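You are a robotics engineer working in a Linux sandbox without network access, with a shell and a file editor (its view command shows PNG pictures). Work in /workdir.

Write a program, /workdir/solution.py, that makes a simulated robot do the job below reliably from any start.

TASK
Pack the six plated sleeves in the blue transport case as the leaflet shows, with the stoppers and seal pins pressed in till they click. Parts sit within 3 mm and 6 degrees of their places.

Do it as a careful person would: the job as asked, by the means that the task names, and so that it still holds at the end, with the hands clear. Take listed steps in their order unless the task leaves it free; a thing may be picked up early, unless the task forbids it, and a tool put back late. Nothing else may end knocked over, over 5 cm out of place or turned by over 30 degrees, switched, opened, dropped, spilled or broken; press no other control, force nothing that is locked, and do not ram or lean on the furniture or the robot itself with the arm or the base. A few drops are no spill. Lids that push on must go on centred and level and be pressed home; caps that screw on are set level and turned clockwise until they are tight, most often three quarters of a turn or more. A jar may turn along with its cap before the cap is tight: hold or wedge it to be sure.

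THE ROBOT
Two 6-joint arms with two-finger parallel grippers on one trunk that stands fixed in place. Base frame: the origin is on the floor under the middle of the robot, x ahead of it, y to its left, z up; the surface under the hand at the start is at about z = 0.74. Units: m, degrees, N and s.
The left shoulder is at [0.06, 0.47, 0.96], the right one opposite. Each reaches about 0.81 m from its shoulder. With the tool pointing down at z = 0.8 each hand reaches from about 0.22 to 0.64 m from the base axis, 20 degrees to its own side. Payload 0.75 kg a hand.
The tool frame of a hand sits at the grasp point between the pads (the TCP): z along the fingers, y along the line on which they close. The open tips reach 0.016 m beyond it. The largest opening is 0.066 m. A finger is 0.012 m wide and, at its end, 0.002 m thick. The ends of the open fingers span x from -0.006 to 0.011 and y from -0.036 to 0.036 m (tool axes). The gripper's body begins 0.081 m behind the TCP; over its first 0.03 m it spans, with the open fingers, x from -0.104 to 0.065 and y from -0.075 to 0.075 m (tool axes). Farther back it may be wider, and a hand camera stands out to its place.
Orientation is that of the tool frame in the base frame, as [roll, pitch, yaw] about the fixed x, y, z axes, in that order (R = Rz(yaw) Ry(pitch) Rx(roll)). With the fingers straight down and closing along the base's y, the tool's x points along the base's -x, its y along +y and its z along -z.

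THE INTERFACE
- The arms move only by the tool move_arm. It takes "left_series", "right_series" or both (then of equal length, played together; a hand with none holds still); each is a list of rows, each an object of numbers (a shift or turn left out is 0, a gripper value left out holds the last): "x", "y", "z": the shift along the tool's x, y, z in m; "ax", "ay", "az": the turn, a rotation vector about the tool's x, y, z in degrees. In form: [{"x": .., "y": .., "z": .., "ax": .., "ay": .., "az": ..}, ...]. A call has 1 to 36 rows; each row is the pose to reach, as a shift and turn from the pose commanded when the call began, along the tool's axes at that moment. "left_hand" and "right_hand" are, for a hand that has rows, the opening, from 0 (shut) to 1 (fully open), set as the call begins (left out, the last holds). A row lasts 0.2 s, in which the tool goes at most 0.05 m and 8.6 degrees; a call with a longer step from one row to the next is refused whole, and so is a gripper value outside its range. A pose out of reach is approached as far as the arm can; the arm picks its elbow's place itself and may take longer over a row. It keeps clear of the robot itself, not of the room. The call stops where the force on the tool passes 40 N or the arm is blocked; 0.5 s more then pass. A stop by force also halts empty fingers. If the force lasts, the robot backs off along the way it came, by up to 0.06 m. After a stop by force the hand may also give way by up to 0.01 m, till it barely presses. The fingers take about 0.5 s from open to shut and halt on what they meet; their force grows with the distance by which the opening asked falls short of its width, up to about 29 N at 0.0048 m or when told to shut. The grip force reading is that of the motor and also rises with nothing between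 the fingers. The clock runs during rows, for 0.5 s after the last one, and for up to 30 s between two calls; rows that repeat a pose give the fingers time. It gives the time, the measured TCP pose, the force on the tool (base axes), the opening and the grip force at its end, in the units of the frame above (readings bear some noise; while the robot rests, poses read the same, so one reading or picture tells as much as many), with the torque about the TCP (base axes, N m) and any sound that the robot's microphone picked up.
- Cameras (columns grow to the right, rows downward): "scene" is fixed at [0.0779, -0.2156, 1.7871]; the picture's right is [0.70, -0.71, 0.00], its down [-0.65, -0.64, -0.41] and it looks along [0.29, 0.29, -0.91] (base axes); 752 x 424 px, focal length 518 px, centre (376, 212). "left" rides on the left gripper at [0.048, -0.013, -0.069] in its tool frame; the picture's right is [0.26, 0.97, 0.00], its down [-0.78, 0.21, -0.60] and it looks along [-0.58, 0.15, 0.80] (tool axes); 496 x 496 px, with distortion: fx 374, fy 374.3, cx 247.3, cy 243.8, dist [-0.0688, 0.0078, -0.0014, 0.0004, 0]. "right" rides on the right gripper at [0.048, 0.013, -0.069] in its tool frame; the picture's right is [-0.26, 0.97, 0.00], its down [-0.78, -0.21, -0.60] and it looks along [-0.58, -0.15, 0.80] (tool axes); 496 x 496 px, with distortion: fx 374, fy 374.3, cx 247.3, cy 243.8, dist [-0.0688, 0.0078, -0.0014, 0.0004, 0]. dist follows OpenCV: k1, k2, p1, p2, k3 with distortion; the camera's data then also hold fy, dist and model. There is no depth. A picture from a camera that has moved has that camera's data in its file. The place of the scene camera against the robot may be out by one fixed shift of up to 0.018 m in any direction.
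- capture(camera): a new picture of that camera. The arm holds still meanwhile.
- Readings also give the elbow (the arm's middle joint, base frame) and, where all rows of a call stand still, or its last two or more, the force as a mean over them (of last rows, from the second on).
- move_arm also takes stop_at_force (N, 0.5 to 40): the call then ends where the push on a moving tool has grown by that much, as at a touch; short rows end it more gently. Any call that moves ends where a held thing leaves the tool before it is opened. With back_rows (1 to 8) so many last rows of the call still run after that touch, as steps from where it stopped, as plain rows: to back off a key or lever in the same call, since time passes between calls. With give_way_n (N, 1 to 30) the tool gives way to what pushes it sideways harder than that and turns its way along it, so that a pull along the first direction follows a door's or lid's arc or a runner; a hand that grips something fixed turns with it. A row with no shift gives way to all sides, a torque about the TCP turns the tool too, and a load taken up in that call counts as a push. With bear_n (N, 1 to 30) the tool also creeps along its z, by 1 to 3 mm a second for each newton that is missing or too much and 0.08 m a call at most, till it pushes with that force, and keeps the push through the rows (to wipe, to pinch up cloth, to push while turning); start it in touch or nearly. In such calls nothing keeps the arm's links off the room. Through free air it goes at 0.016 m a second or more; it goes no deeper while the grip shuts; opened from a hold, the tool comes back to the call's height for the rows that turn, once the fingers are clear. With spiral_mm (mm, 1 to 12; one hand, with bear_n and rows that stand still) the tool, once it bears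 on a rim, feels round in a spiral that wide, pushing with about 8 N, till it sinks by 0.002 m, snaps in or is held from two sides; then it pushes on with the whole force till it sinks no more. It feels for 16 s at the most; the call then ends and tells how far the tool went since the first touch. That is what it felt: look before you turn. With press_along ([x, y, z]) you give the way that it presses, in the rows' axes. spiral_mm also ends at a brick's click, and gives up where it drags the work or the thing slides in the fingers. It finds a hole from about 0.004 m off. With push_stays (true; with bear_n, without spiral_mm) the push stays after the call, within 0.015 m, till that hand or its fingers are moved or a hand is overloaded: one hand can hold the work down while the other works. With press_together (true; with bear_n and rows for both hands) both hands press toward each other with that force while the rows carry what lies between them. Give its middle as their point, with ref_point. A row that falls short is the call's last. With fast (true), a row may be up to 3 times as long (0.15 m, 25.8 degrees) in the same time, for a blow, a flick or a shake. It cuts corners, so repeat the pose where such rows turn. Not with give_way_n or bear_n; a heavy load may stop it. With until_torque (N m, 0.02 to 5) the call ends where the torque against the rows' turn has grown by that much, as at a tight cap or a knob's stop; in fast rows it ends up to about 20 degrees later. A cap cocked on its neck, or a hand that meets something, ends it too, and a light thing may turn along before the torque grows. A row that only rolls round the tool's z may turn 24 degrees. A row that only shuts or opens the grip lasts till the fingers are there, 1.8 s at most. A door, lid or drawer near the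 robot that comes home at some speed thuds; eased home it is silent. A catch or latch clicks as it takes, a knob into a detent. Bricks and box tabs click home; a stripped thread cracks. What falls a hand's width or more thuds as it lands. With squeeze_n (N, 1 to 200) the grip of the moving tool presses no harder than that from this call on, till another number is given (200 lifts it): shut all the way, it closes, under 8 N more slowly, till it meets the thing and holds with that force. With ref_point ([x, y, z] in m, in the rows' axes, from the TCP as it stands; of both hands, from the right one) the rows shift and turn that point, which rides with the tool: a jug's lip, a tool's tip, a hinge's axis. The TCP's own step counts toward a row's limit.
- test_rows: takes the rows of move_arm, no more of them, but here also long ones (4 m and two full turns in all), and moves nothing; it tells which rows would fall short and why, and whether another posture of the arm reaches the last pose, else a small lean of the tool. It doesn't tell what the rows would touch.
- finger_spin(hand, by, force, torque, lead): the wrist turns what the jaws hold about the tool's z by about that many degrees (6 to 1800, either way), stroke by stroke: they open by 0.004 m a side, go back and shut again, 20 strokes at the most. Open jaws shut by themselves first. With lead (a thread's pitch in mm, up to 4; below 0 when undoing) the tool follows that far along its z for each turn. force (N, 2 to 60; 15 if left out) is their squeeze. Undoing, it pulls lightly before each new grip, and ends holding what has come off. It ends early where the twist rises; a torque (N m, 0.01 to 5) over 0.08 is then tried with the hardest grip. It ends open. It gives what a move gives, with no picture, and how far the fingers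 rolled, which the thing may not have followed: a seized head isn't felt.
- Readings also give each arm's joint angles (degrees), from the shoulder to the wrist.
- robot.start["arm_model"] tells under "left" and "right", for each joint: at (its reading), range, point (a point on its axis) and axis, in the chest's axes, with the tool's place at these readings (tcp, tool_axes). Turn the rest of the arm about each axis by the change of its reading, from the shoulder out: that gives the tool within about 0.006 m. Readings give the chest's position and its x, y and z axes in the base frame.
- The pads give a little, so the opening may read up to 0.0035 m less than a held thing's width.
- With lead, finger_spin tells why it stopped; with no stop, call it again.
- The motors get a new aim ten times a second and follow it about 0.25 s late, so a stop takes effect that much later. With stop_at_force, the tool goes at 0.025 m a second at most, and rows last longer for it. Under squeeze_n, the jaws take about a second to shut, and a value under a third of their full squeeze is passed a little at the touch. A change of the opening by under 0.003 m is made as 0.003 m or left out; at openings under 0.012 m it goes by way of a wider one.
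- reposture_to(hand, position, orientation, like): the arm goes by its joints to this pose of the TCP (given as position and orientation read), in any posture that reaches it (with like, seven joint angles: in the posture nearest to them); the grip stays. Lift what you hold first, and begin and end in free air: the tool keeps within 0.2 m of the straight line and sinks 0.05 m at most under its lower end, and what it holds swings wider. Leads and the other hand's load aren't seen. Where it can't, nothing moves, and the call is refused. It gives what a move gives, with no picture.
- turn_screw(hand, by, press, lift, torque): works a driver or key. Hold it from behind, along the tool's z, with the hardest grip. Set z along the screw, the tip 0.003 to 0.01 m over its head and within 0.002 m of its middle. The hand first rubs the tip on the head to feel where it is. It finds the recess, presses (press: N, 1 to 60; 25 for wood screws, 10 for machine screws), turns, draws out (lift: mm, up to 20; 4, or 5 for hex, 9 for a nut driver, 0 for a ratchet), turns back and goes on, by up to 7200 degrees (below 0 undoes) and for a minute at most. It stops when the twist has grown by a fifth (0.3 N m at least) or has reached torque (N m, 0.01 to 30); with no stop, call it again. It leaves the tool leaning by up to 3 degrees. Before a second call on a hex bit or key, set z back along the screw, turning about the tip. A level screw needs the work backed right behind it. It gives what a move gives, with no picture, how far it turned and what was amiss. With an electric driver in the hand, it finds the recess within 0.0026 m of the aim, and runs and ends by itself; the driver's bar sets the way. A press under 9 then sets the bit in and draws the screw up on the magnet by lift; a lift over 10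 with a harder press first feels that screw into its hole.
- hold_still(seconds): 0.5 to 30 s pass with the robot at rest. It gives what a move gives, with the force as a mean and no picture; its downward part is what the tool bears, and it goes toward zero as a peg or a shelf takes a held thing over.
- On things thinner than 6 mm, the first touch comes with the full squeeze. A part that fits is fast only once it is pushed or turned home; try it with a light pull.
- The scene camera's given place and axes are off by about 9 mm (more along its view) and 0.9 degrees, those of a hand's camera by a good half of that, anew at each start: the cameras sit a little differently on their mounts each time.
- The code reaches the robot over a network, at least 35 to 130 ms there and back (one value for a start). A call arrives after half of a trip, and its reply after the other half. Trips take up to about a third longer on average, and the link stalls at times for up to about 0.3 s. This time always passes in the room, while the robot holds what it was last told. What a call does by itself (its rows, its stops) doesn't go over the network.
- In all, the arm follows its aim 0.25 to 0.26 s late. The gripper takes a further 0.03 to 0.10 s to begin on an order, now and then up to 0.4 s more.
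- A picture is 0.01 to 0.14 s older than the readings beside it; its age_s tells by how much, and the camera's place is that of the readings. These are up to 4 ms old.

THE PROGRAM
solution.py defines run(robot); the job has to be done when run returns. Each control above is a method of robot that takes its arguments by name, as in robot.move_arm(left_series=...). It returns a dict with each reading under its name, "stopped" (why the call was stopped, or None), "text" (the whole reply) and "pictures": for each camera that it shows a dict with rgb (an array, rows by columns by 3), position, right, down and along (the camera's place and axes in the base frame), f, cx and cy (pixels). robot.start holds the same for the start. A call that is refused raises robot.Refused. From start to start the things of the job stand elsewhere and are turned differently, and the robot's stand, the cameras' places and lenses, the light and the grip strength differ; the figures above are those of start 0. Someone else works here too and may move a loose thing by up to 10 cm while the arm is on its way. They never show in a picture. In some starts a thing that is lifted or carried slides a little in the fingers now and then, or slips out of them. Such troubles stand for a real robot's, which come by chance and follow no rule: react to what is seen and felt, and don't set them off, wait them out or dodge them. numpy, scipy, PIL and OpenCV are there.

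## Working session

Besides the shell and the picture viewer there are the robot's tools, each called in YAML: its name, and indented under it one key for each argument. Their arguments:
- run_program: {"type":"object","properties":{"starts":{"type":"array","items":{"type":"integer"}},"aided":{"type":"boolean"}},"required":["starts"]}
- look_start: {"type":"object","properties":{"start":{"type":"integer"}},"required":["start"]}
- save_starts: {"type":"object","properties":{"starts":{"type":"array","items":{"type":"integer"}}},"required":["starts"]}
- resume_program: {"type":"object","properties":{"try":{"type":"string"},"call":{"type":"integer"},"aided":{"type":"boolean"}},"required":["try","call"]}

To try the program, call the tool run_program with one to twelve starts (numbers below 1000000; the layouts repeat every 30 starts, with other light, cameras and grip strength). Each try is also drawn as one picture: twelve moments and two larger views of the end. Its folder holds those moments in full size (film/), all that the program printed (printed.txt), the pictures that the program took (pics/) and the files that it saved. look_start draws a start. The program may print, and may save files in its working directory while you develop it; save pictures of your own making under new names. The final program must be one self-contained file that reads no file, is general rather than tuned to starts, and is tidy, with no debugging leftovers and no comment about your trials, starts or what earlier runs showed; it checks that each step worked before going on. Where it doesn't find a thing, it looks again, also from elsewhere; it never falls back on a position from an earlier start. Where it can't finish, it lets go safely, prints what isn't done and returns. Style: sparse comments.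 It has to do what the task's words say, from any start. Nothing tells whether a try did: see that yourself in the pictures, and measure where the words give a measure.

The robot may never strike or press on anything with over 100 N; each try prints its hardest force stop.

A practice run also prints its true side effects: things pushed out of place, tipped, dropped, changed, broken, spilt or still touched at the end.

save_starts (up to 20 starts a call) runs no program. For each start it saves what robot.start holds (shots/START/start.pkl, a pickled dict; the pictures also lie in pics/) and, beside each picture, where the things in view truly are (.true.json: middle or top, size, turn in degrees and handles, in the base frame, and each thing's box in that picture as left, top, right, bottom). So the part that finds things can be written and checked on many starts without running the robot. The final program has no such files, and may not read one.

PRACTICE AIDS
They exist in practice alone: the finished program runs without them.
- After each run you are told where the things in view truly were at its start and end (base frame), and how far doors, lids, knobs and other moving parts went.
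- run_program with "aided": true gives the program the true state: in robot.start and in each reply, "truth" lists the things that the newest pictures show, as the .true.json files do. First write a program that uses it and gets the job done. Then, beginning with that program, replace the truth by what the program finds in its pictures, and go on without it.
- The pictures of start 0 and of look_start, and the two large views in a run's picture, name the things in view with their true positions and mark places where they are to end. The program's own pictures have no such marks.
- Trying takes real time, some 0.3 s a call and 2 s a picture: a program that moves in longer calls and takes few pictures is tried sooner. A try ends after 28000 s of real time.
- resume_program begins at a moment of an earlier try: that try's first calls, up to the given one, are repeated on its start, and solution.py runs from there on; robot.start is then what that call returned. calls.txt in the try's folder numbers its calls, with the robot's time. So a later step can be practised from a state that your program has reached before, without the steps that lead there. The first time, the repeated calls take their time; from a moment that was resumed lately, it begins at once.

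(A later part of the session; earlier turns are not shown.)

```bash
cd /workdir && cat src/d_vision.py
```

```text
# ---------------------------------------------------------------- pictures

COLOURS = {
    'blue': lambda u, v, light: (v - 0.5 * u - 0.66) / 0.15,
    'green': lambda u, v, light: np.minimum(-u - 0.36, 0.35 - v) / 0.15,
    'red': lambda u, v, light: (u - 0.45) / 0.15,
    'gold': lambda u, v, light: np.minimum(-v - 1.6 * u - 0.13, u + 0.3) / 0.08,
    'brown': lambda u, v, light: np.min([u - 0.055, 0.4 - u, (v + 1.6 * u + 0.1) / 2], 0) / 0.035,
    'black': lambda u, v, light: (0.6 - light) / 0.1,
    'white': lambda u, v, light: np.min([v - 0.11, 0.66 - v + 0.5 * u, 0.05 - u, (light - 0.42) / 2], 0) / 0.07,
}
BORDER = 14


def sample(image, uv):
    uv = uv.astype(np.float32)
    return cv2.remap(image, uv[..., 0], uv[..., 1], cv2.INTER_LINEAR)


def chroma(rgb):
    logs = np.log(np.maximum(rgb, 0) + 4)
    return logs[..., 0] - logs[..., 1], logs[..., 2] - logs[..., 1]


def wood_colour(image):
    """Chroma and brightness of the table top in a picture that shows much of it."""
    pixels = image[::3, ::3].reshape(-1, 3)
    pixels = pixels[pixels.max(1) > 60]
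    uv = np.array(chroma(pixels)).T
    counts, us, vs = np.histogram2d(*uv.T, (18, 22), [[-0.02, 0.34], [-0.58, -0.14]])
    i, j = np.unravel_index(cv2.GaussianBlur(counts, (0, 0), 1).argmax(), counts.shape)
    near = norm(uv - [us[i] + 0.01, vs[j] + 0.01], axis=1) < 0.06
    return np.r_[np.median(uv[near], 0), np.median(pixels[near, 1])] if near.sum() > 1500 else None


class View:
    """An undistorted picture of a hand camera."""

    def __init__(self, arm, picture, of_fingers=False):
        self.arm = arm
        self.q = arm.ik(camera_pose(picture) @ inv(arm.given_mount))
        self.focal = np.array([picture['f'], picture['fy']])
        self.middle = np.array([picture['cx'], picture['cy']]) + BORDER
        K = np.array([[picture['f'], 0, picture['cx']], [0, picture['fy'], picture['cy']], [0, 0, 1]])
        rows, columns = picture['rgb'].shape[:2]
        mx, my = cv2.initUndistortRectifyMap(K, np.array(picture['dist'], float), None, K + np.outer([BORDER, BORDER, 0], [0, 0, 1]),
                                             (columns + 2 * BORDER, rows + 2 * BORDER), cv2.CV_32FC1)
        self.image = cv2.GaussianBlur(cv2.remap(picture['rgb'], mx, my, cv2.INTER_CUBIC).astype(np.float32), (0, 0), 0.7)
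        self.free = ((mx > 1) & (my > 1) & (mx < columns - 2) & (my < rows - 2)).astype(np.float32)
        if not of_fingers:
            self.free[cv2.dilate(self.paint(finger_solids(arm.width), inv(arm.mount)), np.ones((9, 9))) > 0] = 0
        wood = wood_colour(self.image)
        if wood is not None:
            arm.woods.append(wood)
        self.update()

    def update(self):
        self.pose = self.arm.tool(self.q) @ self.arm.mount
        self.from_world = inv(self.pose)

    def pixels(self, C):
        return C[..., :2] / np.maximum(C[..., 2:], 1e-3) * self.focal + self.middle

    def ground(self, uv, z):
        ray = self.pose[:3, :3] @ np.r_[(uv - self.middle) / self.focal, 1]
        return self.pose[:3, 3] + ray * (z - self.pose[2, 3]) / min(ray[2], -0.05)

    def paint(self, solids, T, scale=1):
        mask = np.zeros(self.free[::scale, ::scale].shape, np.uint8)
        for solid in solids:
            uv = np.clip(self.pixels(apply(T, solid)) / scale, -2e4, 2e4)
            cv2.fillConvexPoly(mask, cv2.convexHull(np.round(uv * 16).astype(np.int32)), 1, shift=4)
        return mask

    def score(self, colour, rgb):
        """From -1 to 1: how surely these pixels have that colour."""
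        wood = np.median(self.arm.woods, 0)
        u, v = chroma(rgb)
        return np.clip(COLOURS[colour](u - wood[0], v - wood[1], rgb[..., 1] / wood[2]), -1, 1)

    def contour(self, shape, T, step=4):
        """Points of the shape on its outline, and the outline's normals in the picture."""
        hulls, points, normals, owners = [], [], [], []
        for solid in shape.solids:
            C = apply(T, solid)
            if C[:, 2].min() < 0.008:
                continue
            uv = self.pixels(C)
            i = cv2.convexHull(uv.astype(np.float32), returnPoints=False)[:, 0]
            j = np.roll(i, -1)
            length = norm(uv[j] - uv[i], axis=1) + 1e-9
            n = (uv[j] - uv[i])[:, ::-1] * [1, -1] / length[:, None]
            n *= np.sign((n * (uv[i] - uv[i].mean(0))).sum())
            run = np.r_[0, np.cumsum(length)]
            t = np.arange(step / 2, run[-1], step)
            e = np.searchsorted(run, t) - 1
            a = (t - run[e]) / length[e]
            a = a * C[i[e], 2] / (a * C[i[e], 2] + (1 - a) * C[j[e], 2])
            points.append(solid[i[e]] + (solid[j[e]] - solid[i[e]]) * a[:, None])
            normals.append(n[e])
            owners.append(np.full(len(e), len(hulls)))
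            hulls.append((n, (n * uv[i]).sum(1)))
        if not hulls:
            return np.zeros((0, 3)), np.zeros((0, 2))
        X, N, owner = map(np.concatenate, (points, normals, owners))
        uv = self.pixels(apply(T, X))
        keep = self.shows(uv)
        X, N, owner, outside = X[keep], N[keep], owner[keep], (uv + 2 * N)[keep]
        keep = np.ones(len(X), bool)
        for k, (n, d) in enumerate(hulls):
            keep &= (owner == k) | ((outside @ n.T - d).max(1) > 0)
        return X[keep], N[keep]

    def shows(self, uv):
        i = np.clip(np.round(uv), 0, np.array(self.free.shape[::-1]) - 1).astype(int)
        return self.free[i[..., 1], i[..., 0]] * (i > 0).all(-1) > 0

    def covered(self, part):
        solids = [s for s in part.shape.solids + part.shape.plain if apply(self.from_world @ part.pose, s)[:, 2].max() > 0.02]
        return cv2.dilate(self.paint(solids, self.from_world @ part.pose, 2), np.ones((5, 5))) > 0

    def guess(self, shape, rest, uv, area, signed):
        """Slides a resting pose over a patch: how well it matches, and where."""
        middle = apply(rest, shape.solids[0].mean(0))
        at = self.ground(uv, TABLE + middle[2])
        if not in_area(at):
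            return None
        for _ in range(2):
            mask = self.paint(shape.solids, self.from_world @ shift(*(at - middle)) @ rest, 2)
            if not 0.15 < area / max(mask.sum(), 1) < 5:
                return None
            template = 2.0 * mask - cv2.dilate(mask, np.ones((7, 7)))
            x, y, w, h = cv2.boundingRect((template != 0).astype(np.uint8))
            r = int(0.45 * max(w, h))
            window = np.pad(signed, r)[y:y + h + 2 * r, x:x + w + 2 * r]
            match = cv2.matchTemplate(window, template[y:y + h, x:x + w].astype(np.float32), cv2.TM_CCORR)
            uv = uv + 2 * (np.array(np.unravel_index(match.argmax(), match.shape))[::-1] - r)
            at = self.ground(uv, TABLE + middle[2])
        return (match.max(), shift(*(at - middle)) @ rest) if in_area(at) else None

    def edges(self, shape, where, others, reach):
        """Outline points with a colour edge nearby: points, normals, edge places and the number sought."""
        T = self.from_world @ where
        X, N = self.contour(shape, T)
        eye, P = self.pose[:3, 3], apply(where, X)
        keep = ~hidden(apply(inv(where), eye), X, shape.planes[len(shape.solids):], -0.0006)
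        for other in others:
            ends = eye + (P - eye) * (3 if other.shape.colour == shape.colour else 1)
            keep &= ~blocks(other, eye, ends, 0.0012)
        X, N = X[keep], N[keep]
        if len(X) < 4:
            return X[:0], N[:0], np.zeros(0), 0
        uv, t = self.pixels(apply(T, X)), np.arange(-reach - 4, reach + 5)
        at = uv[:, None] + N[:, None] * t[:, None]
        rgb = sum(sample(self.image, at + k * N[:, None, ::-1] * [1, -1]) for k in (-1.2, 0, 1.2)) / 3
        windows = np.lib.stride_tricks.sliding_window_view
        free = windows(sample(self.free, at) > 0.99, 8, 1).all(2)
        steps = windows(self.score(shape.colour, rgb), 8, 1) @ np.repeat([1., -1.], 4) * free
        k, row = np.argmax(steps - 0.06 * abs(t[3:-4] + 0.5), 1), np.arange(len(X))
        good = steps[row, k] > 4.2
        run = rgb[row[:, None], k[:, None] + np.arange(8)]
        inner, outer = run[:, :2].mean(1), run[:, -2:].mean(1)
        d = inner - outer - 0.7 * (inner - outer).mean(1, keepdims=True)
        share = ((run - outer[:, None]) * d[:, None]).sum(2) / (((inner - outer) * d).sum(1)[:, None] + 1e-6)
        edge = (N * uv).sum(1) + t[k] + np.clip(share, -0.3, 1.3).sum(1) - 0.5
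        return X[good], N[good], edge[good], int((good | free[:, reach]).sum())


def in_area(point):
    return 0.2 < point[0] < 0.85 and abs(point[1]) < 0.68


def hidden(eye, ends, solids, margin):
    """Which lines of sight pass through any of the solids, given by their planes."""
    out = np.zeros(len(ends), bool)
    for planes in solids:
        a = planes[:, :3] @ eye + planes[:, 3] - margin
        b = ends @ planes[:, :3].T + planes[:, 3] - margin
        t = a / np.where(a == b, 1e-12, a - b)
        enter = np.where(a > 0, np.where(b < 0, t, 2), 0).max(1)
        out |= enter < np.where((b > 0) & (a <= 0), t, 1).min(1)
    return out


def blocks(part, eye, ends, margin):
    rays, towards = ends - eye, part.centre - eye
    t = np.clip(rays @ towards / (rays * rays).sum(1), 0, 1)
    near = norm(rays * t[:, None] - towards, axis=1) < part.shape.radius + margin
    if near.any():
        back = inv(part.pose)
        near[near] = hidden(apply(back, eye), apply(back, ends[near]), part.shape.planes, margin)
    return near


class Fit:
    """Pose of a shape whose outline matches the views; doubt is the prior's covariance in the given frame."""

    def __init__(self, shape, where, views, others, frame, doubt, reaches=(16, 8, 4, 3), view_doubt=spread(0.3, 0.1)):
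        x, local, prior = np.zeros(6), inv(frame) @ where, np.linalg.inv(doubt)
        for reach in reaches:
            found = [view.edges(shape, frame @ twist(x) @ local, others, reach) for view in views]
            sigma = max(reach / 4, 0.6)
            for _ in range(4):
                H, g, misses, moved = prior.copy(), prior @ x, [], twist(x) @ local
                for view, (X, N, edge, _) in zip(views, found):
                    T, P = view.from_world @ frame, apply(moved, X)
                    C = apply(T, P)
                    miss, pull = (N * view.pixels(C)).sum(1) - edge, N * view.focal
                    slope = np.c_[pull, -(pull * C[:, :2]).sum(1) / C[:, 2]] / C[:, 2:] @ T[:3, :3]
                    J = np.c_[slope, np.cross(P, slope)]
                    weighted = J.T * 0.2 / (sigma ** 2 + miss ** 2)
                    soften = np.linalg.inv(np.eye(6) + weighted @ J @ view_doubt)
                    H, g = H + soften @ weighted @ J, g + soften @ weighted @ miss
                    misses.append(miss)
                x = untwist(twist(-np.linalg.solve(H, g)) @ twist(x))
        self.pose, self.change, self.doubt = frame @ twist(x) @ local, x, np.linalg.inv(H)
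        self.information = H - prior
        self.sought = sum(f[3] for f in found)
        self.hits = int((abs(np.concatenate(misses)) < 1.3).sum())
        self.share = self.hits / max(self.sought, 1)


def search(shape, views, known, verify):
    """Yields parts for patches of the shape's colour that no known part explains."""
    for view in views:
        signed = (view.score(shape.colour, view.image) * view.free)[::2, ::2].astype(np.float32)
        for part in known:
            signed[view.covered(part)] = 0
        patches = cv2.morphologyEx((signed > 0.3).astype(np.uint8), cv2.MORPH_OPEN, np.ones((2, 2)))
        _, labels, stats, middles = cv2.connectedComponentsWithStats(patches)
        for k in 1 + np.argsort(-stats[1:, 4])[:12]:
            if stats[k, 4] < 12 or signed[labels == k].mean() < 0.3:
                continue
            guesses = [view.guess(shape, rest, 2 * middles[k], stats[k, 4], signed) for rest in shape.rests]
            guesses = sorted((g for g in guesses if g), key=lambda g: -g[0])[:4]
            fits = [verify(view, where) for score, where in guesses if score > 0.8 * guesses[0][0]]
            if any(fits):
                part = Part(shape, max((f for f in fits if f), key=lambda f: f.hits - 0.5 * f.sought).pose)
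                signed[view.covered(part)] = 0
                yield part


# ---------------------------------------------------------------- calibration

CALIBRATION_DOUBT = np.r_[0.8, 0.8, 0.8, 2.5, 2.5, 2.5, [0.0012] * 3, 0.004, 0.009, 0.004, [0.002] * 3, [0.003] * 3, [0.3] * 3]


def calibrate(arms, sightings, places):
    """Fits both arms' errors and the case's places (x, y, yaw) to sightings of the case."""
    def misses(z):
        out = [z[:42] / np.tile(CALIBRATION_DOUBT, 2)]
        cases = on_table(*z[42:].reshape(-1, 3).T)
        for arm, x in zip(arms, z[:42].reshape(2, -1)):
            arm.calibrate(x)
            mine = [s[1:] for s in sightings if s[0] is arm]
            if mine:
                q, place, seen, weight = map(np.array, zip(*mine))
                error = untwist(inv(arm.tool(q) @ arm.mount @ seen) @ cases[place])
                error = (weight @ error[..., None])[..., 0]
                out.append((error / (1 + (error ** 2).sum(1, keepdims=True) / 25) ** 0.25).ravel())
        return np.concatenate(out)

    scale = np.r_[CALIBRATION_DOUBT, CALIBRATION_DOUBT, np.tile([0.01, 0.01, 2], len(places))]
    start = np.r_[arms[0].calibration, arms[1].calibration, np.ravel(places)]
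    best = least_squares(lambda z: misses(z * scale), start / scale, method='lm', xtol=1e-5, ftol=1e-5).x * scale
    return best[42:].reshape(-1, 3).tolist(), misses(best)[42:]


def sighting(view, fit, place):
    soft = fit.information @ np.linalg.inv(np.eye(6) + spread(0.25, 0.12) @ fit.information)
    values, vectors = np.linalg.eigh((soft + soft.T) / 2)
    return view.arm, view.q, place, view.from_world @ fit.pose, np.sqrt(np.maximum(values, 0))[:, None] * vectors.T


def find_mount(arm, views):
    """Fits the camera's place on the hand to the outline of the fingers."""
    doubt = spread((6, 6, 10), 0.5)
    for k, (view, width) in enumerate(views + views):
        fingers = Shape('fingers', 'black', [s / MM for s in finger_solids(width)[:4]])
        fit = Fit(fingers, view.pose @ inv(arm.mount), [view], [], view.pose, doubt,
                  (48, 24, 12, 6, 3) if k == 0 else (12, 6, 3), spread(0.15, 0.03))
        if fit.hits > 60:
            arm.mount, doubt = inv(fit.pose) @ view.pose, fit.doubt
    return doubt[0, 0] < MM ** 2
```

```bash
cd /workdir && cat src/f_scene.py
```

```text
# ---------------------------------------------------------------- knowing the table

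ON_TABLE = spread((10, 10, 0.6), (0.25, 0.25, 15))
UNSEEN = Part(Shape('anything', None, [box((100, 990), 790, (0, 110)), box((670, 990), 790, (0, 280))]), on_table(0, 0))
STAND = Part(Shape('stand', None, [box((0, 205), 790, (0, 85)), *mirrored(box((0, 140), (300, 640), (0, 125)), 1),
                                   *mirrored(box((0, 125), (405, 535), (0, 260)), 1)]), on_table(0, 0))
WANTED = {HOOD: 1, RACK: 1, BLOCK: 1, SLEEVE: 6, STOPPER: 6, PIN: 2}


class Scene:
    """Where things are, and how to move the hands among them."""

    def __init__(self, robot):
        self.robot = robot
        self.arms = [Arm(robot, 'left'), Arm(robot, 'right')]
        self.parts, self.case = [UNSEEN], None
        self.sightings, self.places = [], []

    def all(self, shape):
        return [part for part in self.parts if part.shape is shape]

    def others(self, *parts):
        return [part for part in self.parts if part not in parts and part is not UNSEEN]

    def terrain(self, *without):
        return Terrain([STAND] + [p for p in self.parts if p not in without and all(p is not arm.load for arm in self.arms)])

    def route(self, arm, T, terrain):
        """Joint angles up, across and down to a pose, no higher than is needed."""
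        here = arm.tool()
        points = np.vstack(hand_points(arm.width) + ((apply(arm.grasp, skin(arm.load.shape)),) if arm.load else ()))
        for lift in (0, 0.01, 0.02, 0.035, 0.05, 0.07, 0.1, 0.13, 0.17, 0.22, 0.28):
            top = max(here[2, 3], T[2, 3]) + lift
            up, down = (arm.within_reach(shift(z=np.linspace(0, top - P[2, 3], int((top - P[2, 3]) / 0.015) + 2)) @ P)
                        for P in (here, T))
            span = max(abs(down[-1] - up[-1]) / [3, 3, 4, 6, 6, 7])
            across = up[-1] + np.outer(ease(int(span) + 1), down[-1] - up[-1])
            if terrain.room(arm.tool(np.linspace(up[-1], down[-1], 3 * int(span) + 2)), points).min() == len(MARGINS):
                break
        return [*(up[1:] if top - here[2, 3] > MM else []), *across, *(down[-2::-1] if top - T[2, 3] > MM else [])]

    def travel(self, arm, T, width=None):
        for other in self.arms:
            if other is not arm and not other.parked:
                self.park(other)
        arm.parked = False
        for _ in range(3):
            if arm.follow(self.route(arm, T, self.terrain()), learn=False, width=width):
                return
        raise Trouble(f'the {arm.side} arm is blocked')

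    def park(self, arm):
        T = shift(*arm.shoulder[:2], 1.0) @ turn('z', -5 * arm.sign) @ shift(0.25) @ aim(0, 0)
        arm.follow(self.route(arm, T, self.terrain()), learn=False)
        arm.parked = True

    def see(self, arm, of_fingers=False):
        view = View(arm, self.robot.capture(camera=arm.side)['pictures'][arm.side], of_fingers)
        if arm.load:
            arm.load.pose = arm.tool(view.q) @ arm.grasp
        return view

    def vantages(self, arm, part, turns, distances, width, where=None):
        """Reachable, free tool poses that show a part: poses, shares in sight and distances."""
        points = apply(part.pose if where is None else where, skin(part.shape))
        points = points[::len(points) // 60 + 1]
        k, d, up, side = grid(range(len(turns)), distances, (-0.05, -0.25, -0.42), (-0.2, 0, 0.2))
        ray = np.c_[side, up, np.ones(len(up))]
        aimed = apply(arm.mount, ray / norm(ray, axis=1, keepdims=True) * d[:, None])
        T = shift(*points.mean(0)) @ pose(turns[k, :3, :3]) @ shift(*-aimed.T)
        keep = arm.slack(arm.joints(T)) > 3
        keep[keep] = self.terrain().hand_room(T[keep], width) == len(MARGINS)
        if arm.load and keep.any():
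            keep[keep] = self.terrain().room(T[keep], apply(arm.grasp, skin(arm.load.shape))) == len(MARGINS)
        T, d = T[keep], d[keep]
        local = apply(inv(T), points).reshape(-1, 3)
        C = apply(inv(arm.mount), local)
        shown = (abs(C[:, :2]).max(1) < 0.62 * C[:, 2])
        screens = [Part(Shape('fingers', 'black', [s / MM for s in finger_solids(width)]), np.eye(4))]
        for screen in screens + ([Part(arm.load.shape, arm.grasp)] if arm.load else []):
            shown[shown] = ~blocks(screen, arm.mount[:3, 3], local[shown], 0.001)
        shown = shown.reshape(len(T), len(points))
        best = np.argsort(d - shown.mean(1))[:max(40, len(turns))]
        for i in best:
            for other in self.others(part, arm.load):
                if not (part is self.case and other.packed):
                    shown[i] &= ~blocks(other, apply(T[i] @ arm.mount, np.zeros(3)), points, 0)
        return T[best], shown[best].mean(1), d[best]

    def facing(self, arm, point):
        return np.degrees(np.arctan2(*(point - arm.shoulder)[1::-1]))

    def tour(self, arm, part, count, distances):
        """Views of a part from postures that differ as much as they can."""
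        azimuth, tilt, lean, roll = grid((-30, 0, 30), (-15, 0, 15, 30, 45), (-10, 10), (-80, -40, 0, 40, 80, 130, -130))
        turns = aim(self.facing(arm, part.centre) + azimuth, tilt) @ turn('x', lean) @ turn('z', roll)
        T, shares, _ = self.vantages(arm, part, turns, distances, OPENING)
        T = T[shares >= 0.8 * shares.max(initial=0)]
        q, chosen = arm.joints(T) * [3, 2, 1.5, 1, 1.5, 0.8], [0]
        for _ in range(min(count, len(T)) - 1):
            chosen.append(norm(q[:, None] - q[chosen], axis=2).min(1).argmax())
        for i in sorted(chosen[:len(T)], key=lambda i: q[i, 5]):
            self.travel(arm, T[i])
            yield self.see(arm)

    def overview(self, swing=0):
        views = []
        for arm in self.arms:
            for azimuth, r in ((10, 0.25), (-20, 0.25), (-48, 0.25), (-72, 0.3), (-55, 0.47), (-30, 0.45), (-5, 0.45)):
                self.travel(arm, shift(*arm.shoulder[:2], 1.0) @ turn('z', arm.sign * azimuth + swing / 3) @ shift(r) @ aim(swing, 0), OPENING)
                views.append(self.see(arm))
        return views

    def learn_hands(self):
        for arm in self.arms:
            self.park(arm)
        for arm in self.arms:
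            views = []
            for azimuth, width in ((-20, OPENING), (-5, 0.03), (10, 0.008), (-40, 0.045), (-60, OPENING)):
                self.travel(arm, shift(*arm.shoulder[:2], 0.95) @ turn('z', arm.sign * azimuth) @ shift(0.28) @ aim(0, -10), width)
                views.append((self.see(arm, of_fingers=True), arm.width))
            if not arm.woods or not find_mount(arm, views):
                raise Trouble(f'the {arm.side} camera shows no table or no fingers')

    def sight_case(self, view, where, rough=False):
        """Adds a sighting of the case, if the view gives a good one."""
        others = self.others(self.case)
        if rough:
            signed = (view.score('blue', view.image) * view.free)[::2, ::2].astype(np.float32)
            uv = view.pixels(apply(view.from_world @ where, CASE.solids[0].mean(0)))
            guess = view.guess(CASE, pose(where[:3, :3]), uv, view.paint(CASE.solids, view.from_world @ where, 2).sum(), signed)
            where = guess[1] if guess else where
        fit = Fit(CASE, where, [view], others, where, spread(15, 4), (20, 10, 5, 3, 3), spread(0, 0))
        if fit.hits > 70 and fit.share > 0.7:
            self.sightings.append(sighting(view, fit, len(self.places) - 1))
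            return fit

    def recalibrate(self):
        self.places = calibrate(self.arms, self.sightings, self.places)[0]
        self.case.pose = on_table(*self.places[-1])

    def learn_arms(self):
        def verify(view, where):
            fit = Fit(CASE, where, [view], [], where, spread((20, 20, 12), (3, 3, 10)), (20, 10, 5, 3))
            return fit if fit.hits > 90 and fit.share > 0.7 and abs(fit.pose[2, 3] - TABLE) < 0.04 else None

        for swing in (0, 30, -30):
            views = self.overview(swing)
            self.case = next(search(CASE, views, [], verify), None)
            if self.case:
                break
        else:
            raise Trouble('the case is nowhere to be seen')
        self.places = [[*self.case.pose[:2, 3], yaw_of(self.case.pose)]]
        self.case.pose = on_table(*self.places[0])
        for arm in self.arms[::-1]:
            for view in self.tour(arm, self.case, 12, (0.24, 0.28, 0.33)):
                if self.sight_case(view, self.case.pose, rough=True) and len(self.sightings) % 4 == 0:
                    self.recalibrate()
            if sum(s[0] is arm for s in self.sightings) < 5:
                raise Trouble(f'the {arm.side} camera does not make out the case')
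        self.recalibrate()
        for view in views:
            view.update()
            self.sight_case(view, self.case.pose)
        self.recalibrate()
        for view in views:
            view.update()
        return views

    def find_leaflet(self, views):
        x, y = grid(np.arange(0.5, 0.9, 0.004), np.arange(-0.7, 0.7, 0.004))
        total, count = 0, 0.5
        for view in views:
            uv = view.pixels(apply(view.from_world, np.c_[x, y, np.full(len(x), TABLE)])).reshape(100, -1, 2)
            seen = view.shows(uv)
            total, count = total + seen * view.score('white', sample(view.image, np.clip(uv, 0, 999))), count + seen
        white, best = (total / count).astype(np.float32), (0,)
        for yaw in range(-30, 31):
            u, v, _ = apply(turn('z', -yaw), np.c_[np.array(grid(range(-40, 41), range(-62, 63))).T * 4, np.zeros(81 * 125)]).T
            template = np.where((0 < u) & (abs(v) < 210), 1, -1) * (abs(u) < 24) * (abs(v) < 245)
            match = cv2.filter2D(white, -1, template.reshape(81, 125).astype(np.float32), borderType=cv2.BORDER_CONSTANT)[:75]
            best = max(best, (match.max(), x[match.argmax()], y[match.argmax()], yaw))
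        return [Part(LEAFLET, on_table(*best[1:]))] if best[0] > 500 else []

    def settled_fit(self, shape, where, views, others, doubt=ON_TABLE):
        centre = apply(where, shape.centre)
        views = [v for v in views if norm(v.pose[:3, 3] - centre) < 0.6 and
                 v.shows(v.pixels(apply(v.from_world @ where, shape.corners))).any()]
        views = sorted(views, key=lambda v: norm(v.pose[:3, 3] - centre))[:6]
        return Fit(shape, where, views, others, shift(*centre), doubt) if views else None

    def discover(self, shape, views):
        def verify(_, where):
            fit = self.settled_fit(shape, where, views, self.others())
            return fit if fit and fit.hits >= 16 and fit.share > 0.55 else None

        for part in search(shape, views, self.others(), verify):
            if all(norm(part.centre - other.centre) > 0.012 for other in self.all(shape)):
                self.parts.append(part)

    def find_dividers(self, views):
        for rack in self.all(RACK):
            options = []
            for yaw in (0, 180):
                fits = [(shape, self.settled_fit(shape, rack.pose @ turn('z', yaw) @ shift(0, y, 0.008), views, self.others(),
                                                 spread((3, 3, 0.5), (1.5, 1.5, 1))))
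                        for shape, y in ((LONG, 0.035), (SHORT, 0), (SHORT, -0.035))]
                options.append([(shape, fit) for shape, fit in fits if fit and fit.hits > 15])
            best = max(options, key=lambda fits: sum(fit.hits - 0.5 * fit.sought for _, fit in fits))
            self.parts += [Part(shape, fit.pose) for shape, fit in best]

    def survey(self):
        self.learn_hands()
        views = self.learn_arms()
        self.parts += [self.case] + self.find_leaflet(views)
        for swing in (30, -30, None):
            for shape, number in WANTED.items():
                if len(self.all(shape)) < number:
                    self.discover(shape, views)
            if swing is None or all(len(self.all(shape)) >= number for shape, number in WANTED.items()):
                break
            views += self.overview(swing)
        self.find_dividers(views)
        self.parts.remove(UNSEEN)
```

```bash
cd /workdir && cat src/g_plan.py src/dev.py src/e8.py mk.sh load.py devtools.py t10.py mkscenes.py lay.py sheet.py
```

```text
# ---------------------------------------------------------------- grasps and moves

TIP = np.array([3.7, 0, 16]) * MM
FLOOR = 0.003


class Grips:
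    """Ways to hold a shape: tool poses in its frame, their costs, and the turns that leave it the same."""

    def __init__(self, ways, spins, width, opening, rise):
        x, y, z, azimuth, tilt, self.cost = np.array(ways, float).T
        self.poses = shift(x * MM, y * MM, z * MM) @ aim(azimuth, tilt) @ shift(*-TIP)
        self.spins, self.round = turn('z', np.array(spins, float)), len(spins) > 2
        self.width, self.opening, self.rise = width * MM, opening * MM, rise * MM


def sine(degrees):
    return abs(np.sin(np.radians(degrees)))


def steepness(tilt):
    return (tilt / 40) ** 2 + 0.3 * (tilt < 0)


TILTS, ROUND = np.arange(-55, 61, 5), range(0, 360, 10)
GRIPS = {
    CASE: Grips([(x, -45, 29, 0, t, steepness(t) / 2 + abs(x) / 30) for x in (-45, 0, 45) for t in TILTS if t * x > -1500 and t * x < 2100] +
                [(-67.5, y, 29, 90, t, steepness(t) / 2 + 1.5) for y in (-22, 22) for t in TILTS if -800 < t * y < 1100] +
                [(x, -45, 29, 180, t, steepness(t) / 2 + abs(x) / 30) for x in (-45, 0, 45) for t in TILTS if t * x < 1500 and t * x > -2100] +
                [(-67.5, y, 29, -90, t, steepness(t) / 2 + 1.5) for y in (-22, 22) for t in TILTS if -1100 < t * y < 800],
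                (0, 180), 3, 20, 30),
    LONG: Grips([(x, 0, 24, 0, t, steepness(t) + c) for x, c in ((0, 0), (-11, 0), (-34, 0.5), (-44, 1.2), (11, 0.3)) for t in TILTS],
                (0, 180), 3, 18, 50),
    SHORT: Grips([(x, 0, 24, 0, t, steepness(t) + c) for x, c in ((-14, 0), (-20, 0.1), (14, 0.6), (20, 0.7)) for t in TILTS],
                 (0, 180), 3, 18, 50),
    SLEEVE: Grips([(0, 0, 50, 0, t, steepness(t)) for t in TILTS], ROUND, 34, 50, 70),
    STOPPER: Grips([(0, 0, 15 + 4 * sine(t), 0, t, steepness(t)) for t in TILTS], ROUND, 13.4, 30, 30),
    HOOD: Grips([(x, 0, 72 + 4 * sine(t), 0, t, steepness(t) + abs(x) / 15) for x in (0, -18) for t in TILTS], (0, 180), 14.2, 36, 65),
    PIN: Grips([(1.5 * np.sin(np.radians(t)), 0, 24, 0, t, abs(abs(t) - 40) / 30 + 0.3 * (t < 0)) for t in range(-140, 141, 5)],
               ROUND, 17.3, 32, 30),
}


class Move:
    """One arm takes a part with a grasp and puts it at a pose: a goal, or a spot on the way."""

    def __init__(self, arm, part, grasp, target, goal, cost):
        self.arm, self.part, self.grasp, self.target, self.goal, self.cost = arm, part, grasp, target, goal, cost


def strain(arm, T, width, rise, terrain):
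    """How awkward each tool pose is; infinite if it is out of reach or in collision."""
    cost = np.full(T.shape[:-2], np.inf)
    ok = T[..., 2, 2] < -0.45
    q = arm.joints(T[ok])
    reached = (arm.slack(q) > 2) & (arm.slack(arm.joints(shift(z=rise) @ T[ok])) > 0)
    ok[ok], q = reached, q[reached]
    cost[ok] = (np.array([np.inf, 1.5, 0.5, 0.15, 0])[terrain.hand_room(T[ok], width)]
                + (np.maximum(55 - q[:, 2], 0) / 22) ** 2 + (np.maximum(q[:, 1] - 52, 0) / 12) ** 2
                + (np.maximum(32 - q[:, 4], 0) / 14) ** 2 + (q[:, 3] / 70) ** 2 + (q[:, 5] / 150) ** 2)
    return cost


def holds(arm, shape, states, terrain, width):
    """For each pose of a shape and each grasp: the least cost, and the spin that gives it."""
    grips = GRIPS[shape]
    T = np.asarray(states)[:, None, None] @ grips.spins @ grips.poses[:, None]
    level = abs(T[..., 2, 1]) < 0.12
    cost = np.full(level.shape, np.inf)
    cost[level] = strain(arm, T[level], width, grips.rise, terrain)
    return cost.min(2), cost.argmin(2)


def free_spots(shape, terrain, number, keep_off=None):
    """Resting poses with room around them, spread over the middle of the table."""
    x, y, k = grid(np.arange(0.28, 0.6, 0.02), np.arange(-0.4, 0.41, 0.02), range(len(shape.rests)))
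    order = np.argsort(np.hypot(x - 0.38, y / 2) + np.random.default_rng(0).uniform(0, 0.15, len(x)))[:3000]
    T = on_table(x[order], y[order]) @ np.array(shape.rests)[k[order]]
    for ground in (terrain, keep_off) if keep_off else (terrain,):
        T = T[ground.room(shift(z=0.002) @ T, skin(shape)) == len(MARGINS)]
    return list(T[:number])


def plan(arms, part, goals, terrain, extra=None, relays=True):
    """The first move of the cheapest way to bring a part to one of the goals."""
    shape, grips = part.shape, GRIPS[part.shape]
    best = None
    for number in (0, 60) if relays and shape not in (LONG, SHORT) else (0,):
        states = [part.pose, *goals, *(free_spots(shape, terrain, number) if number else [])]
        ends = slice(1, len(goals) + 1)
        tables = [holds(arm, shape, states, terrain, grips.opening) for arm in arms]
        for arm, (cost, spin) in zip(arms, tables):
            cost[ends], spin[ends] = holds(arm, shape, goals, terrain, grips.width + 0.009)
            cost[ends] += 0 if extra is None else np.array(extra)[:, None]
        queue, done = [(0, 0, ())], set()
        while queue:
            total, i, first = heapq.heappop(queue)
            if 0 < i <= len(goals):
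                a, g, j = first
                spins = grips.spins[tables[a][1][[0, j], g]]
                best = Move(arms[a], part, spins[0] @ grips.poses[g], states[j] @ spins[1] @ inv(spins[0]),
                            j - 1 if j <= len(goals) else None, total)
                break
            if i in done:
                continue
            done.add(i)
            for a, (cost, _) in enumerate(tables):
                legs = cost[i] + cost + grips.cost + 3
                for j in np.flatnonzero(np.isfinite(legs.min(1))):
                    heapq.heappush(queue, (total + legs[j].min(), j, first or (a, legs[j].argmin(), j)))
        if best and best.cost < 7:
            break
    return best


def seats(shape):
    """Where the parts of a shape belong, in the frame of the case."""
    cells = [shift(x, y, FLOOR) for x in (-0.045, 0, 0.045) for y in (-0.0225, 0.0225)]
    return {LONG: [shift(z=FLOOR)], SHORT: [shift(x, 0, FLOOR) @ turn('z', 90) for x in (-0.0225, 0.0225)],
            SLEEVE: cells, STOPPER: [cell @ shift(z=0.0475) for cell in cells], HOOD: [shift(z=0.02)],
            PIN: [shift(x, 0, 0.0087) for x in (-0.097, 0.097)]}[shape]

import builtins, pickle, time, traceback
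_out=[]
def dbg(*a):
    with open('out.txt','a') as f: builtins.print(*a,file=f)
np.set_printoptions(precision=2,suppress=True,linewidth=200)
class Recorder:
    def __init__(s,r): s.r=r; s.start=r.start; s.Refused=r.Refused; s.log=[('start',{},r.start,'')]; s.tag=''
    def __getattr__(s,n):
        def f(**k):
            x=getattr(s.r,n)(**k); s.log.append((n,k,x,s.tag))
            if n=='move_arm' and (x['stopped'] or 'out of reach' in x['text'] or 'sound' in x['text'].lower() or 'click' in x['text'].lower()):
                dbg('   [call %d]'%(len(s.log)-1),x['stopped'],[l for l in x['text'].split('\n') if 'reach' in l or not l.startswith(('left','right','chest','time_s'))])
            return x
        return f
def run(robot):
    r=Recorder(robot)
    try: main(r)
    except Exception:
        dbg(traceback.format_exc()); builtins.print(traceback.format_exc()[-600:])
    finally: pickle.dump(r.log,open('log.pkl','wb'))

def describe(S):
    for a in S.arms:
        c=a.calibration; d=untwist(inv(a.given_mount)@a.mount)
        dbg(a.side,'off',c[:6],'flange',c[6:9]*1e3,np.degrees(c[9:12]),'base',c[12:15]*1e3,np.degrees(c[15:18]),c[18:],'mount',d[:3]*1e3,np.degrees(d[3:]),'n',sum(s[0] is a for s in S.sightings))
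    for p in S.parts: dbg('  ',p.shape.name,(p.centre*1e3).round(1),round(float(yaw_of(p.pose)),1),round(float(lean_of(p.pose)),1))
def main(robot):
    S=Scene(robot); t=time.time(); S.survey(); describe(S); dbg('time',time.time()-t)
    tours=[]
    for shape,dist in((PIN,(.12,.15)),(STOPPER,(.12,.15)),(SLEEVE,(.14,.17)),(HOOD,(.2,.25)),(RACK,(.17,.22)),(BLOCK,(.15,.2))):
        p,a=min([(p,a) for p in S.all(shape) for a in S.arms],key=lambda z:abs(norm((z[0].centre-z[1].shoulder)[:2])-.42))
        robot.tag=shape.name
        n=len(robot.log); vs=list(S.tour(a,p,7,dist)); tours.append((shape.name,p.pose,a.side,[i for i in range(n,len(robot.log)) if robot.log[i][0]=='capture']))
    pickle.dump(dict(arms=[(a.calibration,a.mount,a.woods) for a in S.arms],parts=[(p.shape.name,p.pose) for p in S.parts],tours=tours),open('state.pkl','wb'))
#!/bin/bash
cd /workdir/src; cat [a-z]_*.py ${1:+$1.py dev.py} > ../solution.py; python3 -m py_compile ../solution.py
import pickle,types,sys
def src(*names):
    return '\n'.join(open(f'/workdir/src/{n}.py').read() for n in names)
from load import *
from sheet import sheet
import cv2,numpy as np
np.set_printoptions(precision=2,suppress=True,linewidth=200)
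def canvas(v,scale=1): return cv2.resize((255*(np.clip(v.image,0,255)/255.)**.75).astype(np.uint8)[...,::-1],None,fx=scale,fy=scale,interpolation=cv2.INTER_CUBIC)
def dots(im,uv,col,scale=1,r=0):
    for p in (uv+.5)*scale-.5: cv2.circle(im,tuple(np.round(p).astype(int).tolist()),r,col,-1)
def overlay(v,parts,scale=1,edges=True,im=None):
    im=canvas(v,scale) if im is None else im
    for p in parts:
        T=v.from_world@p.pose; X,N=v.contour(p.shape,T,2); pr=lambda X:v.pixels(X@T[:3,:3].T+T[:3,3])
        dots(im,pr(X),(0,255,255),scale)
        if edges:
            X,N,e,n=v.edges(p.shape,p.pose,[o for o in parts if o is not p],3); uv=pr(X); dots(im,uv+N*(e-(N*uv).sum(1))[:,None],(0,0,255),scale,int(scale>1))
    return im
from scipy.optimize import least_squares
def sdist(v,solids,T,pts):
    out=np.full(len(pts),1e9)
    for s in solids:
        C=s@T[:3,:3].T+T[:3,3]
        if C[:,2].min()<.008: continue
        uv=v.pixels(C); i=cv2.convexHull(uv.astype(np.float32),returnPoints=False)[:,0]; j=np.roll(i,-1)
        d=uv[j]-uv[i]; n=d[:,::-1]*[1,-1]/(np.linalg.norm(d,axis=1)[:,None]+1e-9); n*=np.sign((n*(uv[i]-uv[i].mean(0))).sum())
        out=np.minimum(out,(pts@n.T-(n*uv[i]).sum(1)).max(1))
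    return out
def fitdims(make,P0,sig,reaches=(8,4,3),f=.6):
    """make(P)-> list of (view, shape, pose, others)"""
    P0=np.array(P0,float);P=P0.copy();sig=np.array(sig,float)
    for reach in reaches:
        pts=[]
        for v,s,T,o in make(P):
            X,N,e,n=v.edges(s,T,o,reach); W=v.from_world@T; uv=v.pixels(X@W[:3,:3].T+W[:3,3]); pts.append(uv+N*(e-(N*uv).sum(1))[:,None])
        def res(z):
            r=np.concatenate([sdist(v,s.solids,v.from_world@T,p) for (v,s,T,o),p in zip(make(P0+z*sig),pts) if len(p)]); sc=max(f,reach/5)
            return np.r_[r/(1+(r/sc)**2)**.35/sc*.5,z]
        def jac(z):
            r=res(z); return np.array([(res(z+e*.02)-r)/.02 for e in np.eye(len(z))]).T
        s=least_squares(res,(P-P0)/sig,jac,max_nfev=6); P=P0+s.x*sig
    print('n',len(s.fun),'med px',np.median(abs(s.fun))*2*f)
    return P
def fitfree(make,P0,sig,views,poses,twist,rounds=4,reach=3):
    """shape params with a free pose per view"""
    P0=np.array(P0,float);P=P0.copy();sig=np.array(sig,float)
    for rnd in range(rounds):
        s=make(P); ds=[make(P+np.eye(len(P))[k]*.05) for k in range(len(P))]
        Hs=np.diag(1/sig**2); gs=(P-P0)/sig**2; med=[];back=[]
        for k,v in enumerate(views):
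            X,N,e,n=v.edges(s,poses[k],[],reach); W=v.from_world@poses[k]; uv=v.pixels(X@W[:3,:3].T+W[:3,3]); p=uv+N*(e-(N*uv).sum(1))[:,None]
            if len(p)<30: back.append(None); continue
            r=sdist(v,s.solids,W,p); w=.3/(.4**2+r**2); med.append(np.median(abs(r)))
            Jp=np.array([sdist(v,d.solids,W,p)-r for d in ds]).T/.05; Jt=np.array([sdist(v,s.solids,W@twist(e*5e-5),p)-r for e in np.eye(6)]).T/5e-5
            A=np.linalg.inv(Jt.T@(Jt*w[:,None])+np.eye(6)*1e3)@(Jt.T*w); back.append((A@r,A@Jp)); Jq=Jp-Jt@(A@Jp)
            Hs+=Jq.T@(Jq*w[:,None]); gs+=Jq.T@(w*r)
        d=-np.linalg.solve(Hs,gs); P+=d
        for k,b in enumerate(back):
            if b: poses[k]=poses[k]@twist(-b[0]-b[1]@d)
        print('med',np.mean(med).round(3))
    return P
class Lite:
    def __init__(s,solids,colour): s.solids=[x*.001 for x in solids]; s.planes=[]; s.colour=colour
from devtools import *
exec(src('a_geom','b_arm','c_shapes','d_vision'))
D='runs/013_start13/'; L=pickle.load(open(D+'log.pkl','rb')); ST=pickle.load(open(D+'state.pkl','rb'))
R=types.SimpleNamespace(start=L[0][2]); arms={}
for side,(c,m,w) in zip(('left','right'),ST['arms']):
    a=arms[side]=Arm(R,side); a.calibrate(c); a.mount=m; a.woods=w
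SH={s.name:s for s in(CASE,LONG,SHORT,SLEEVE,STOPPER,HOOD,PIN,RACK,BLOCK,LEAFLET)}
parts=[Part(SH[n],T) for n,T in ST['parts']]
TO={}
for name,T,side,idx in ST['tours']:
    p=[p for p in parts if np.allclose(p.pose,T)][0]; vs=[View(arms[side],L[i][2]['pictures'][side]) for i in idx]
    f=Fit(p.shape,T,vs,[o for o in parts if o is not p],shift(*p.centre),spread((5,5,1),(1,1,10))); p.pose=f.pose; TO[name]=(p,vs)
def zoom(v,p,size,scale,show=None):
    c=v.pixels(apply(v.from_world,p.centre)); im=overlay(v,show or [p],scale,False); im=cv2.copyMakeBorder(im,size,size,size,size,0); x,y=(c*scale).astype(int)+size
    return im[y-size//2:y+size//2,x-size//2:x+size//2]
if __name__=='__main__':
    ims=[]
    for n,sc in(('seal pin',2.6),('stopper',2.6),('sleeve',1.8)):
        p,vs=TO[n]; vs=sorted(vs,key=lambda v:v.pose[2,3]); ims+=[zoom(v,p,380,sc) for v in vs[:3]+vs[-1:]]
    sheet(ims,4,'v/a.png')
    ims=[]
    for n,sc in(('hood',1.3),('rack',1.4)):
        p,vs=TO[n]; vs=sorted(vs,key=lambda v:v.pose[2,3]); ims+=[zoom(v,p,510,sc,[o for o in parts if o is p or 'divider' in o.shape.name]) for v in vs[:2]+vs[-1:]]
    sheet(ims,3,'v/b.png')
# offline layouts from the truth files (pins / block / leaflet are guessed)
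from lay import things
import numpy as np
def layout(s,g):
    T=things(s); P=[]; Part,on_table=g['Part'],g['on_table']; rng=np.random.default_rng(s)
    M={'transport case':'CASE','long divider':'LONG','short divider':'SHORT','plated sleeve':'SLEEVE','green stopper':'STOPPER','clear hood':'HOOD'}
    for t in T:
        if t['name'] in M and abs(t['centre'][1])<.68: P.append(Part(g[M[t['name']]],on_table(*t['centre'][:2],t['yaw'] if 'sleeve' not in t['name'] and 'stop' not in t['name'] else 0,t['foot_top_z'][0]-.74)))
    return P,T
if __name__=='__main__':
    for s in range(30): print(s,[(t['name'],t['centre'][:2],t['yaw']) for t in things(s) if t['name'] not in('transport case','long divider','short divider','plated sleeve','green stopper','clear hood')])
import json,glob,numpy as np
def things(s):
    out=[]
    for c in('scene','left','right'):
        for t in json.load(open(f'shots/{s}/pics/000_{c}.true.json'))['things']:
            if not any(t['name']==o['name'] and t['centre']==o['centre'] for o in out): out.append(t)
    return out
if __name__=='__main__':
  for s in range(30):
    T=things(s); f=lambda n:' '.join('(%.2f %.2f %d)'%(t['centre'][0],t['centre'][1],t['yaw']) for t in T if t['name']==n)
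    r=lambda n:max([min(np.hypot(t['centre'][0]-.06,t['centre'][1]-.47*g) for g in(1,-1)) for t in T if t['name']==n] or [0])
    print(s,'case',f('transport case'),'long',f('long divider'),'hood',f('clear hood'),'maxr sl %.2f st %.2f'%(r('plated sleeve'),r('green stopper')))
import sys,cv2,numpy as np
def sheet(ims,cols,out,scale=1):
    ims=[cv2.resize(i,None,fx=scale,fy=scale,interpolation=cv2.INTER_CUBIC if scale>1 else cv2.INTER_AREA) for i in ims]
    h=max(i.shape[0] for i in ims);w=max(i.shape[1] for i in ims)
    rows=(len(ims)+cols-1)//cols
    o=np.zeros((rows*h,cols*w,3),np.uint8)
    for k,i in enumerate(ims): o[k//cols*h:k//cols*h+i.shape[0],k%cols*w:k%cols*w+i.shape[1]]=i
    cv2.imwrite(out,o)
if __name__=='__main__':
    out,cols,scale=sys.argv[1],int(sys.argv[2]),float(sys.argv[3])
    sheet([cv2.imread(f) for f in sys.argv[4:]],cols,out,scale)
```

View /workdir/start0/pics/000_scene.png

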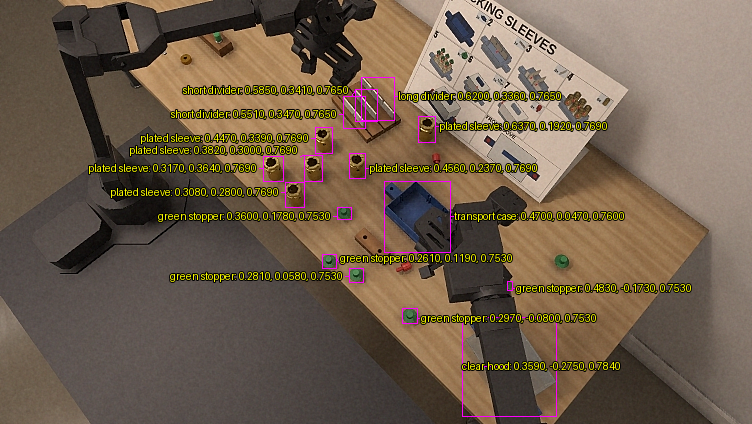

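```bash
cd /workdir && ls runs/013_start13 && cat runs/013_start13/out.txt && python3 lay.py && cat src/e9.py && ls v
```

```text
calls.txt
film
film.png
log.pkl
out.txt
pics
printed.txt
solution.py
state.pkl
left off [-0.47 -0.02  0.05  0.87  1.44 -1.73] flange [-0.51  0.93  0.39] [ 0.06  0.32 -0.03] base [-0.39  1.28 -0.02] [-0.01  0.01 -0.02] [-0.03  0.01 -0.18] mount [ 1.48 -1.48  6.94] [-0.42  0.98 -0.52] n 14
right off [-0.54 -0.26  0.42  1.1   2.5  -4.49] flange [0.88 0.93 0.7 ] [-0.13  0.32 -0.09] base [ 0.39 -1.28  0.76] [ 0.02  0.03 -0.02] [ 0.03 -0.11 -0.27] mount [-1.3   0.28 -5.49] [-0.77  0.05  0.39] n 14
   case [524.2   8.5 760. ] 10.9 0.0
   leaflet [757.   33.1 872.5] 1.0 0.0
   hood [ 525.  -200.7  783.5] 129.0 0.2
   rack [544.8 296.8 749.3] 91.0 0.1
   pin block [342.1  33.5 749.8] 89.7 0.0
   sleeve [430.3 352.6 769.1] -10.3 0.0
   sleeve [672.8 285.1 769. ] -3.6 0.0
   sleeve [311.3 186.2 769.1] 7.0 0.0
   sleeve [360.8 -70.4 768.6] 4.5 0.0
   sleeve [435.1 196.6 769. ] 9.0 0.1
   sleeve [282.3   6.6 768.6] 11.9 0.0
   stopper [ 565.9 -395.9  753.1] 2.9 0.0
   stopper [293.9 -86.8 753.1] 4.9 0.0
   stopper [ 257.1 -177.2  752.9] 3.0 0.0
   stopper [ 305.7 -176.9  752.9] 2.9 0.0
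   stopper [ 305.2 -240.4  752.9] -4.6 0.0
   stopper [ 405.5 -379.   752.9] 5.4 0.0
   seal pin [579.4 116.1 748.5] 103.2 90.0
   seal pin [503.1 127.7 748.6] 164.6 90.0
   long divider [580.2 297.1 765.6] -88.8 0.2
   short divider [544.9 296.8 765.8] -89.0 0.2
   short divider [509.9 296.3 765.9] -89.1 0.0
time 172.61470937728882
0 case (0.47 0.05 -92) long (0.62 0.34 -99) hood (0.36 -0.28 -105) maxr sl 0.64 st 0.52
1 case (0.59 -0.05 -86) long (0.60 0.24 -91) hood (0.58 -0.31 118) maxr sl 0.68 st 0.56
2 case (0.51 0.12 -39) long (0.60 0.33 -90) hood (0.61 -0.23 -128) maxr sl 0.62 st 0.72
3 case (0.56 0.00 85) long (0.63 0.22 -90) hood (0.65 -0.30 159) maxr sl 0.53 st 0.60
4 case (0.51 -0.07 -168) long (0.58 0.21 -108) hood (0.67 -0.32 25) maxr sl 0.65 st 0.50
5 case (0.55 0.00 88) long (0.58 0.31 -96) hood (0.57 -0.24 -90) maxr sl 0.63 st 0.52
6 case (0.56 0.00 -92) long (0.66 0.22 -95) hood (0.54 -0.36 117) maxr sl 0.73 st 0.69
7 case (0.50 0.08 85) long (0.62 0.36 -97) hood (0.61 -0.21 -52) maxr sl 0.60 st 0.66
8 case (0.46 -0.03 104) long (0.61 0.23 -82) hood (0.57 -0.30 -94) maxr sl 0.69 st 0.66
9 case (0.46 0.09 -92) long (0.62 0.33 -90) hood (0.69 -0.26 -47) maxr sl 0.63 st 0.68
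10 case (0.56 0.08 -90) long (0.69 0.31 -96) hood (0.68 -0.12 90) maxr sl 0.56 st 0.61
11 case (0.46 -0.02 -95) long (0.61 0.26 -98) hood (0.60 -0.32 -91) maxr sl 0.70 st 0.72
12 case (0.50 0.13 -90) long (0.58 0.41 -97) hood (0.55 -0.14 -101) maxr sl 0.69 st 0.66
13 case (0.53 0.01 -169) long (0.59 0.30 -89) hood (0.53 -0.20 -50) maxr sl 0.65 st 0.52
14 case (0.54 0.03 22) long (0.60 0.25 -94) hood (0.56 -0.29 85) maxr sl 0.55 st 0.61
15 case (0.53 0.06 155) long (0.54 0.32 -87) hood (0.56 -0.31 18) maxr sl 0.46 st 0.56
16 case (0.62 0.07 94) long (0.65 0.44 -71) hood (0.67 -0.20 -96) maxr sl 0.58 st 0.61
17 case (0.56 -0.04 -51) long (0.59 0.22 -64) hood (0.60 -0.33 171) maxr sl 0.48 st 0.54
18 case (0.47 0.05 -89) long (0.62 0.32 -82) hood (0.59 -0.26 -84) maxr sl 0.74 st 0.68
19 case (0.50 -0.03 -93) long (0.61 0.24 -94) hood (0.48 -0.30 68) maxr sl 0.66 st 0.73
20 case (0.52 0.01 -86) long (0.64 0.29 -70) hood (0.57 -0.32 7) maxr sl 0.66 st 0.56
21 case (0.50 0.03 -90) long (0.57 0.34 -69) hood (0.65 -0.30 151) maxr sl 0.70 st 0.68
22 case (0.51 0.07 -4) long (0.60 0.38 -68) hood (0.53 -0.20 -90) maxr sl 0.62 st 0.50
23 case (0.47 -0.03 -94) long (0.62 0.22 -101) hood (0.57 -0.36 77) maxr sl 0.44 st 0.66
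24 case (0.52 0.01 -180) long (0.61 0.17 -87) hood (0.56 -0.33 -110) maxr sl 0.51 st 0.59
25 case (0.50 0.13 -90) long (0.56 0.41 -71) hood (0.57 -0.22 100) maxr sl 0.70 st 0.67
26 case (0.51 0.13 -89) long (0.57 0.34 -93) hood (0.53 -0.21 -158) maxr sl 0.53 st 0.73
27 case (0.52 0.01 -5) long (0.62 0.34 -106) hood (0.61 -0.22 -95) maxr sl 0.59 st 0.54
28 case (0.50 -0.22 -90) long (0.61 0.05 -86) hood (0.49 -0.52 -58) maxr sl 0.65 st 0.59
29 case (0.51 -0.15 -91) long (0.60 0.11 -88) hood (0.51 -0.46 -3) maxr sl 0.54 st 0.58
def main(robot):
    A=Arm(robot,'left'); B=Arm(robot,'right')
    B.line(shift(.3,-.47,1.0)@aim(0,0),.04)
    def test(path):
        rows=untwist(inv(A.fk(A.command))@np.array(path)); rows[:,3:]=np.degrees(rows[:,3:])
        r=robot.test_rows(left_series=[dict(zip(('x','y','z','ax','ay','az'),s.tolist())) for s in rows]); return r
    first=True
    for az,tilt in((0,0),(-90,0),(-150,0),(-90,40),(0,40)):
        A.line(shift(.4,.2,.95)@aim(az,0),.04)
        for z in(.76,.85,1.0):
            out=[]
            for y in(-.05,.1,.2,.3,.47):
                xs=np.arange(.38,.05,-.01)
                r=test([shift(.38,max(y,.05),z)@aim(az,tilt)]+[shift(x,y,z)@aim(az,tilt) for x in xs])
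                if first: dbg(r); first=False
                import re
                m=re.search(r'row (\d+): ([^;]*)',r['text'])
                out.append('%.2f %s'%(xs[max(int(m[1])-2,0)],m[2][-22:]) if m else 'ok')
            dbg(az,tilt,z,out)
a.png
b.png
c.png
```

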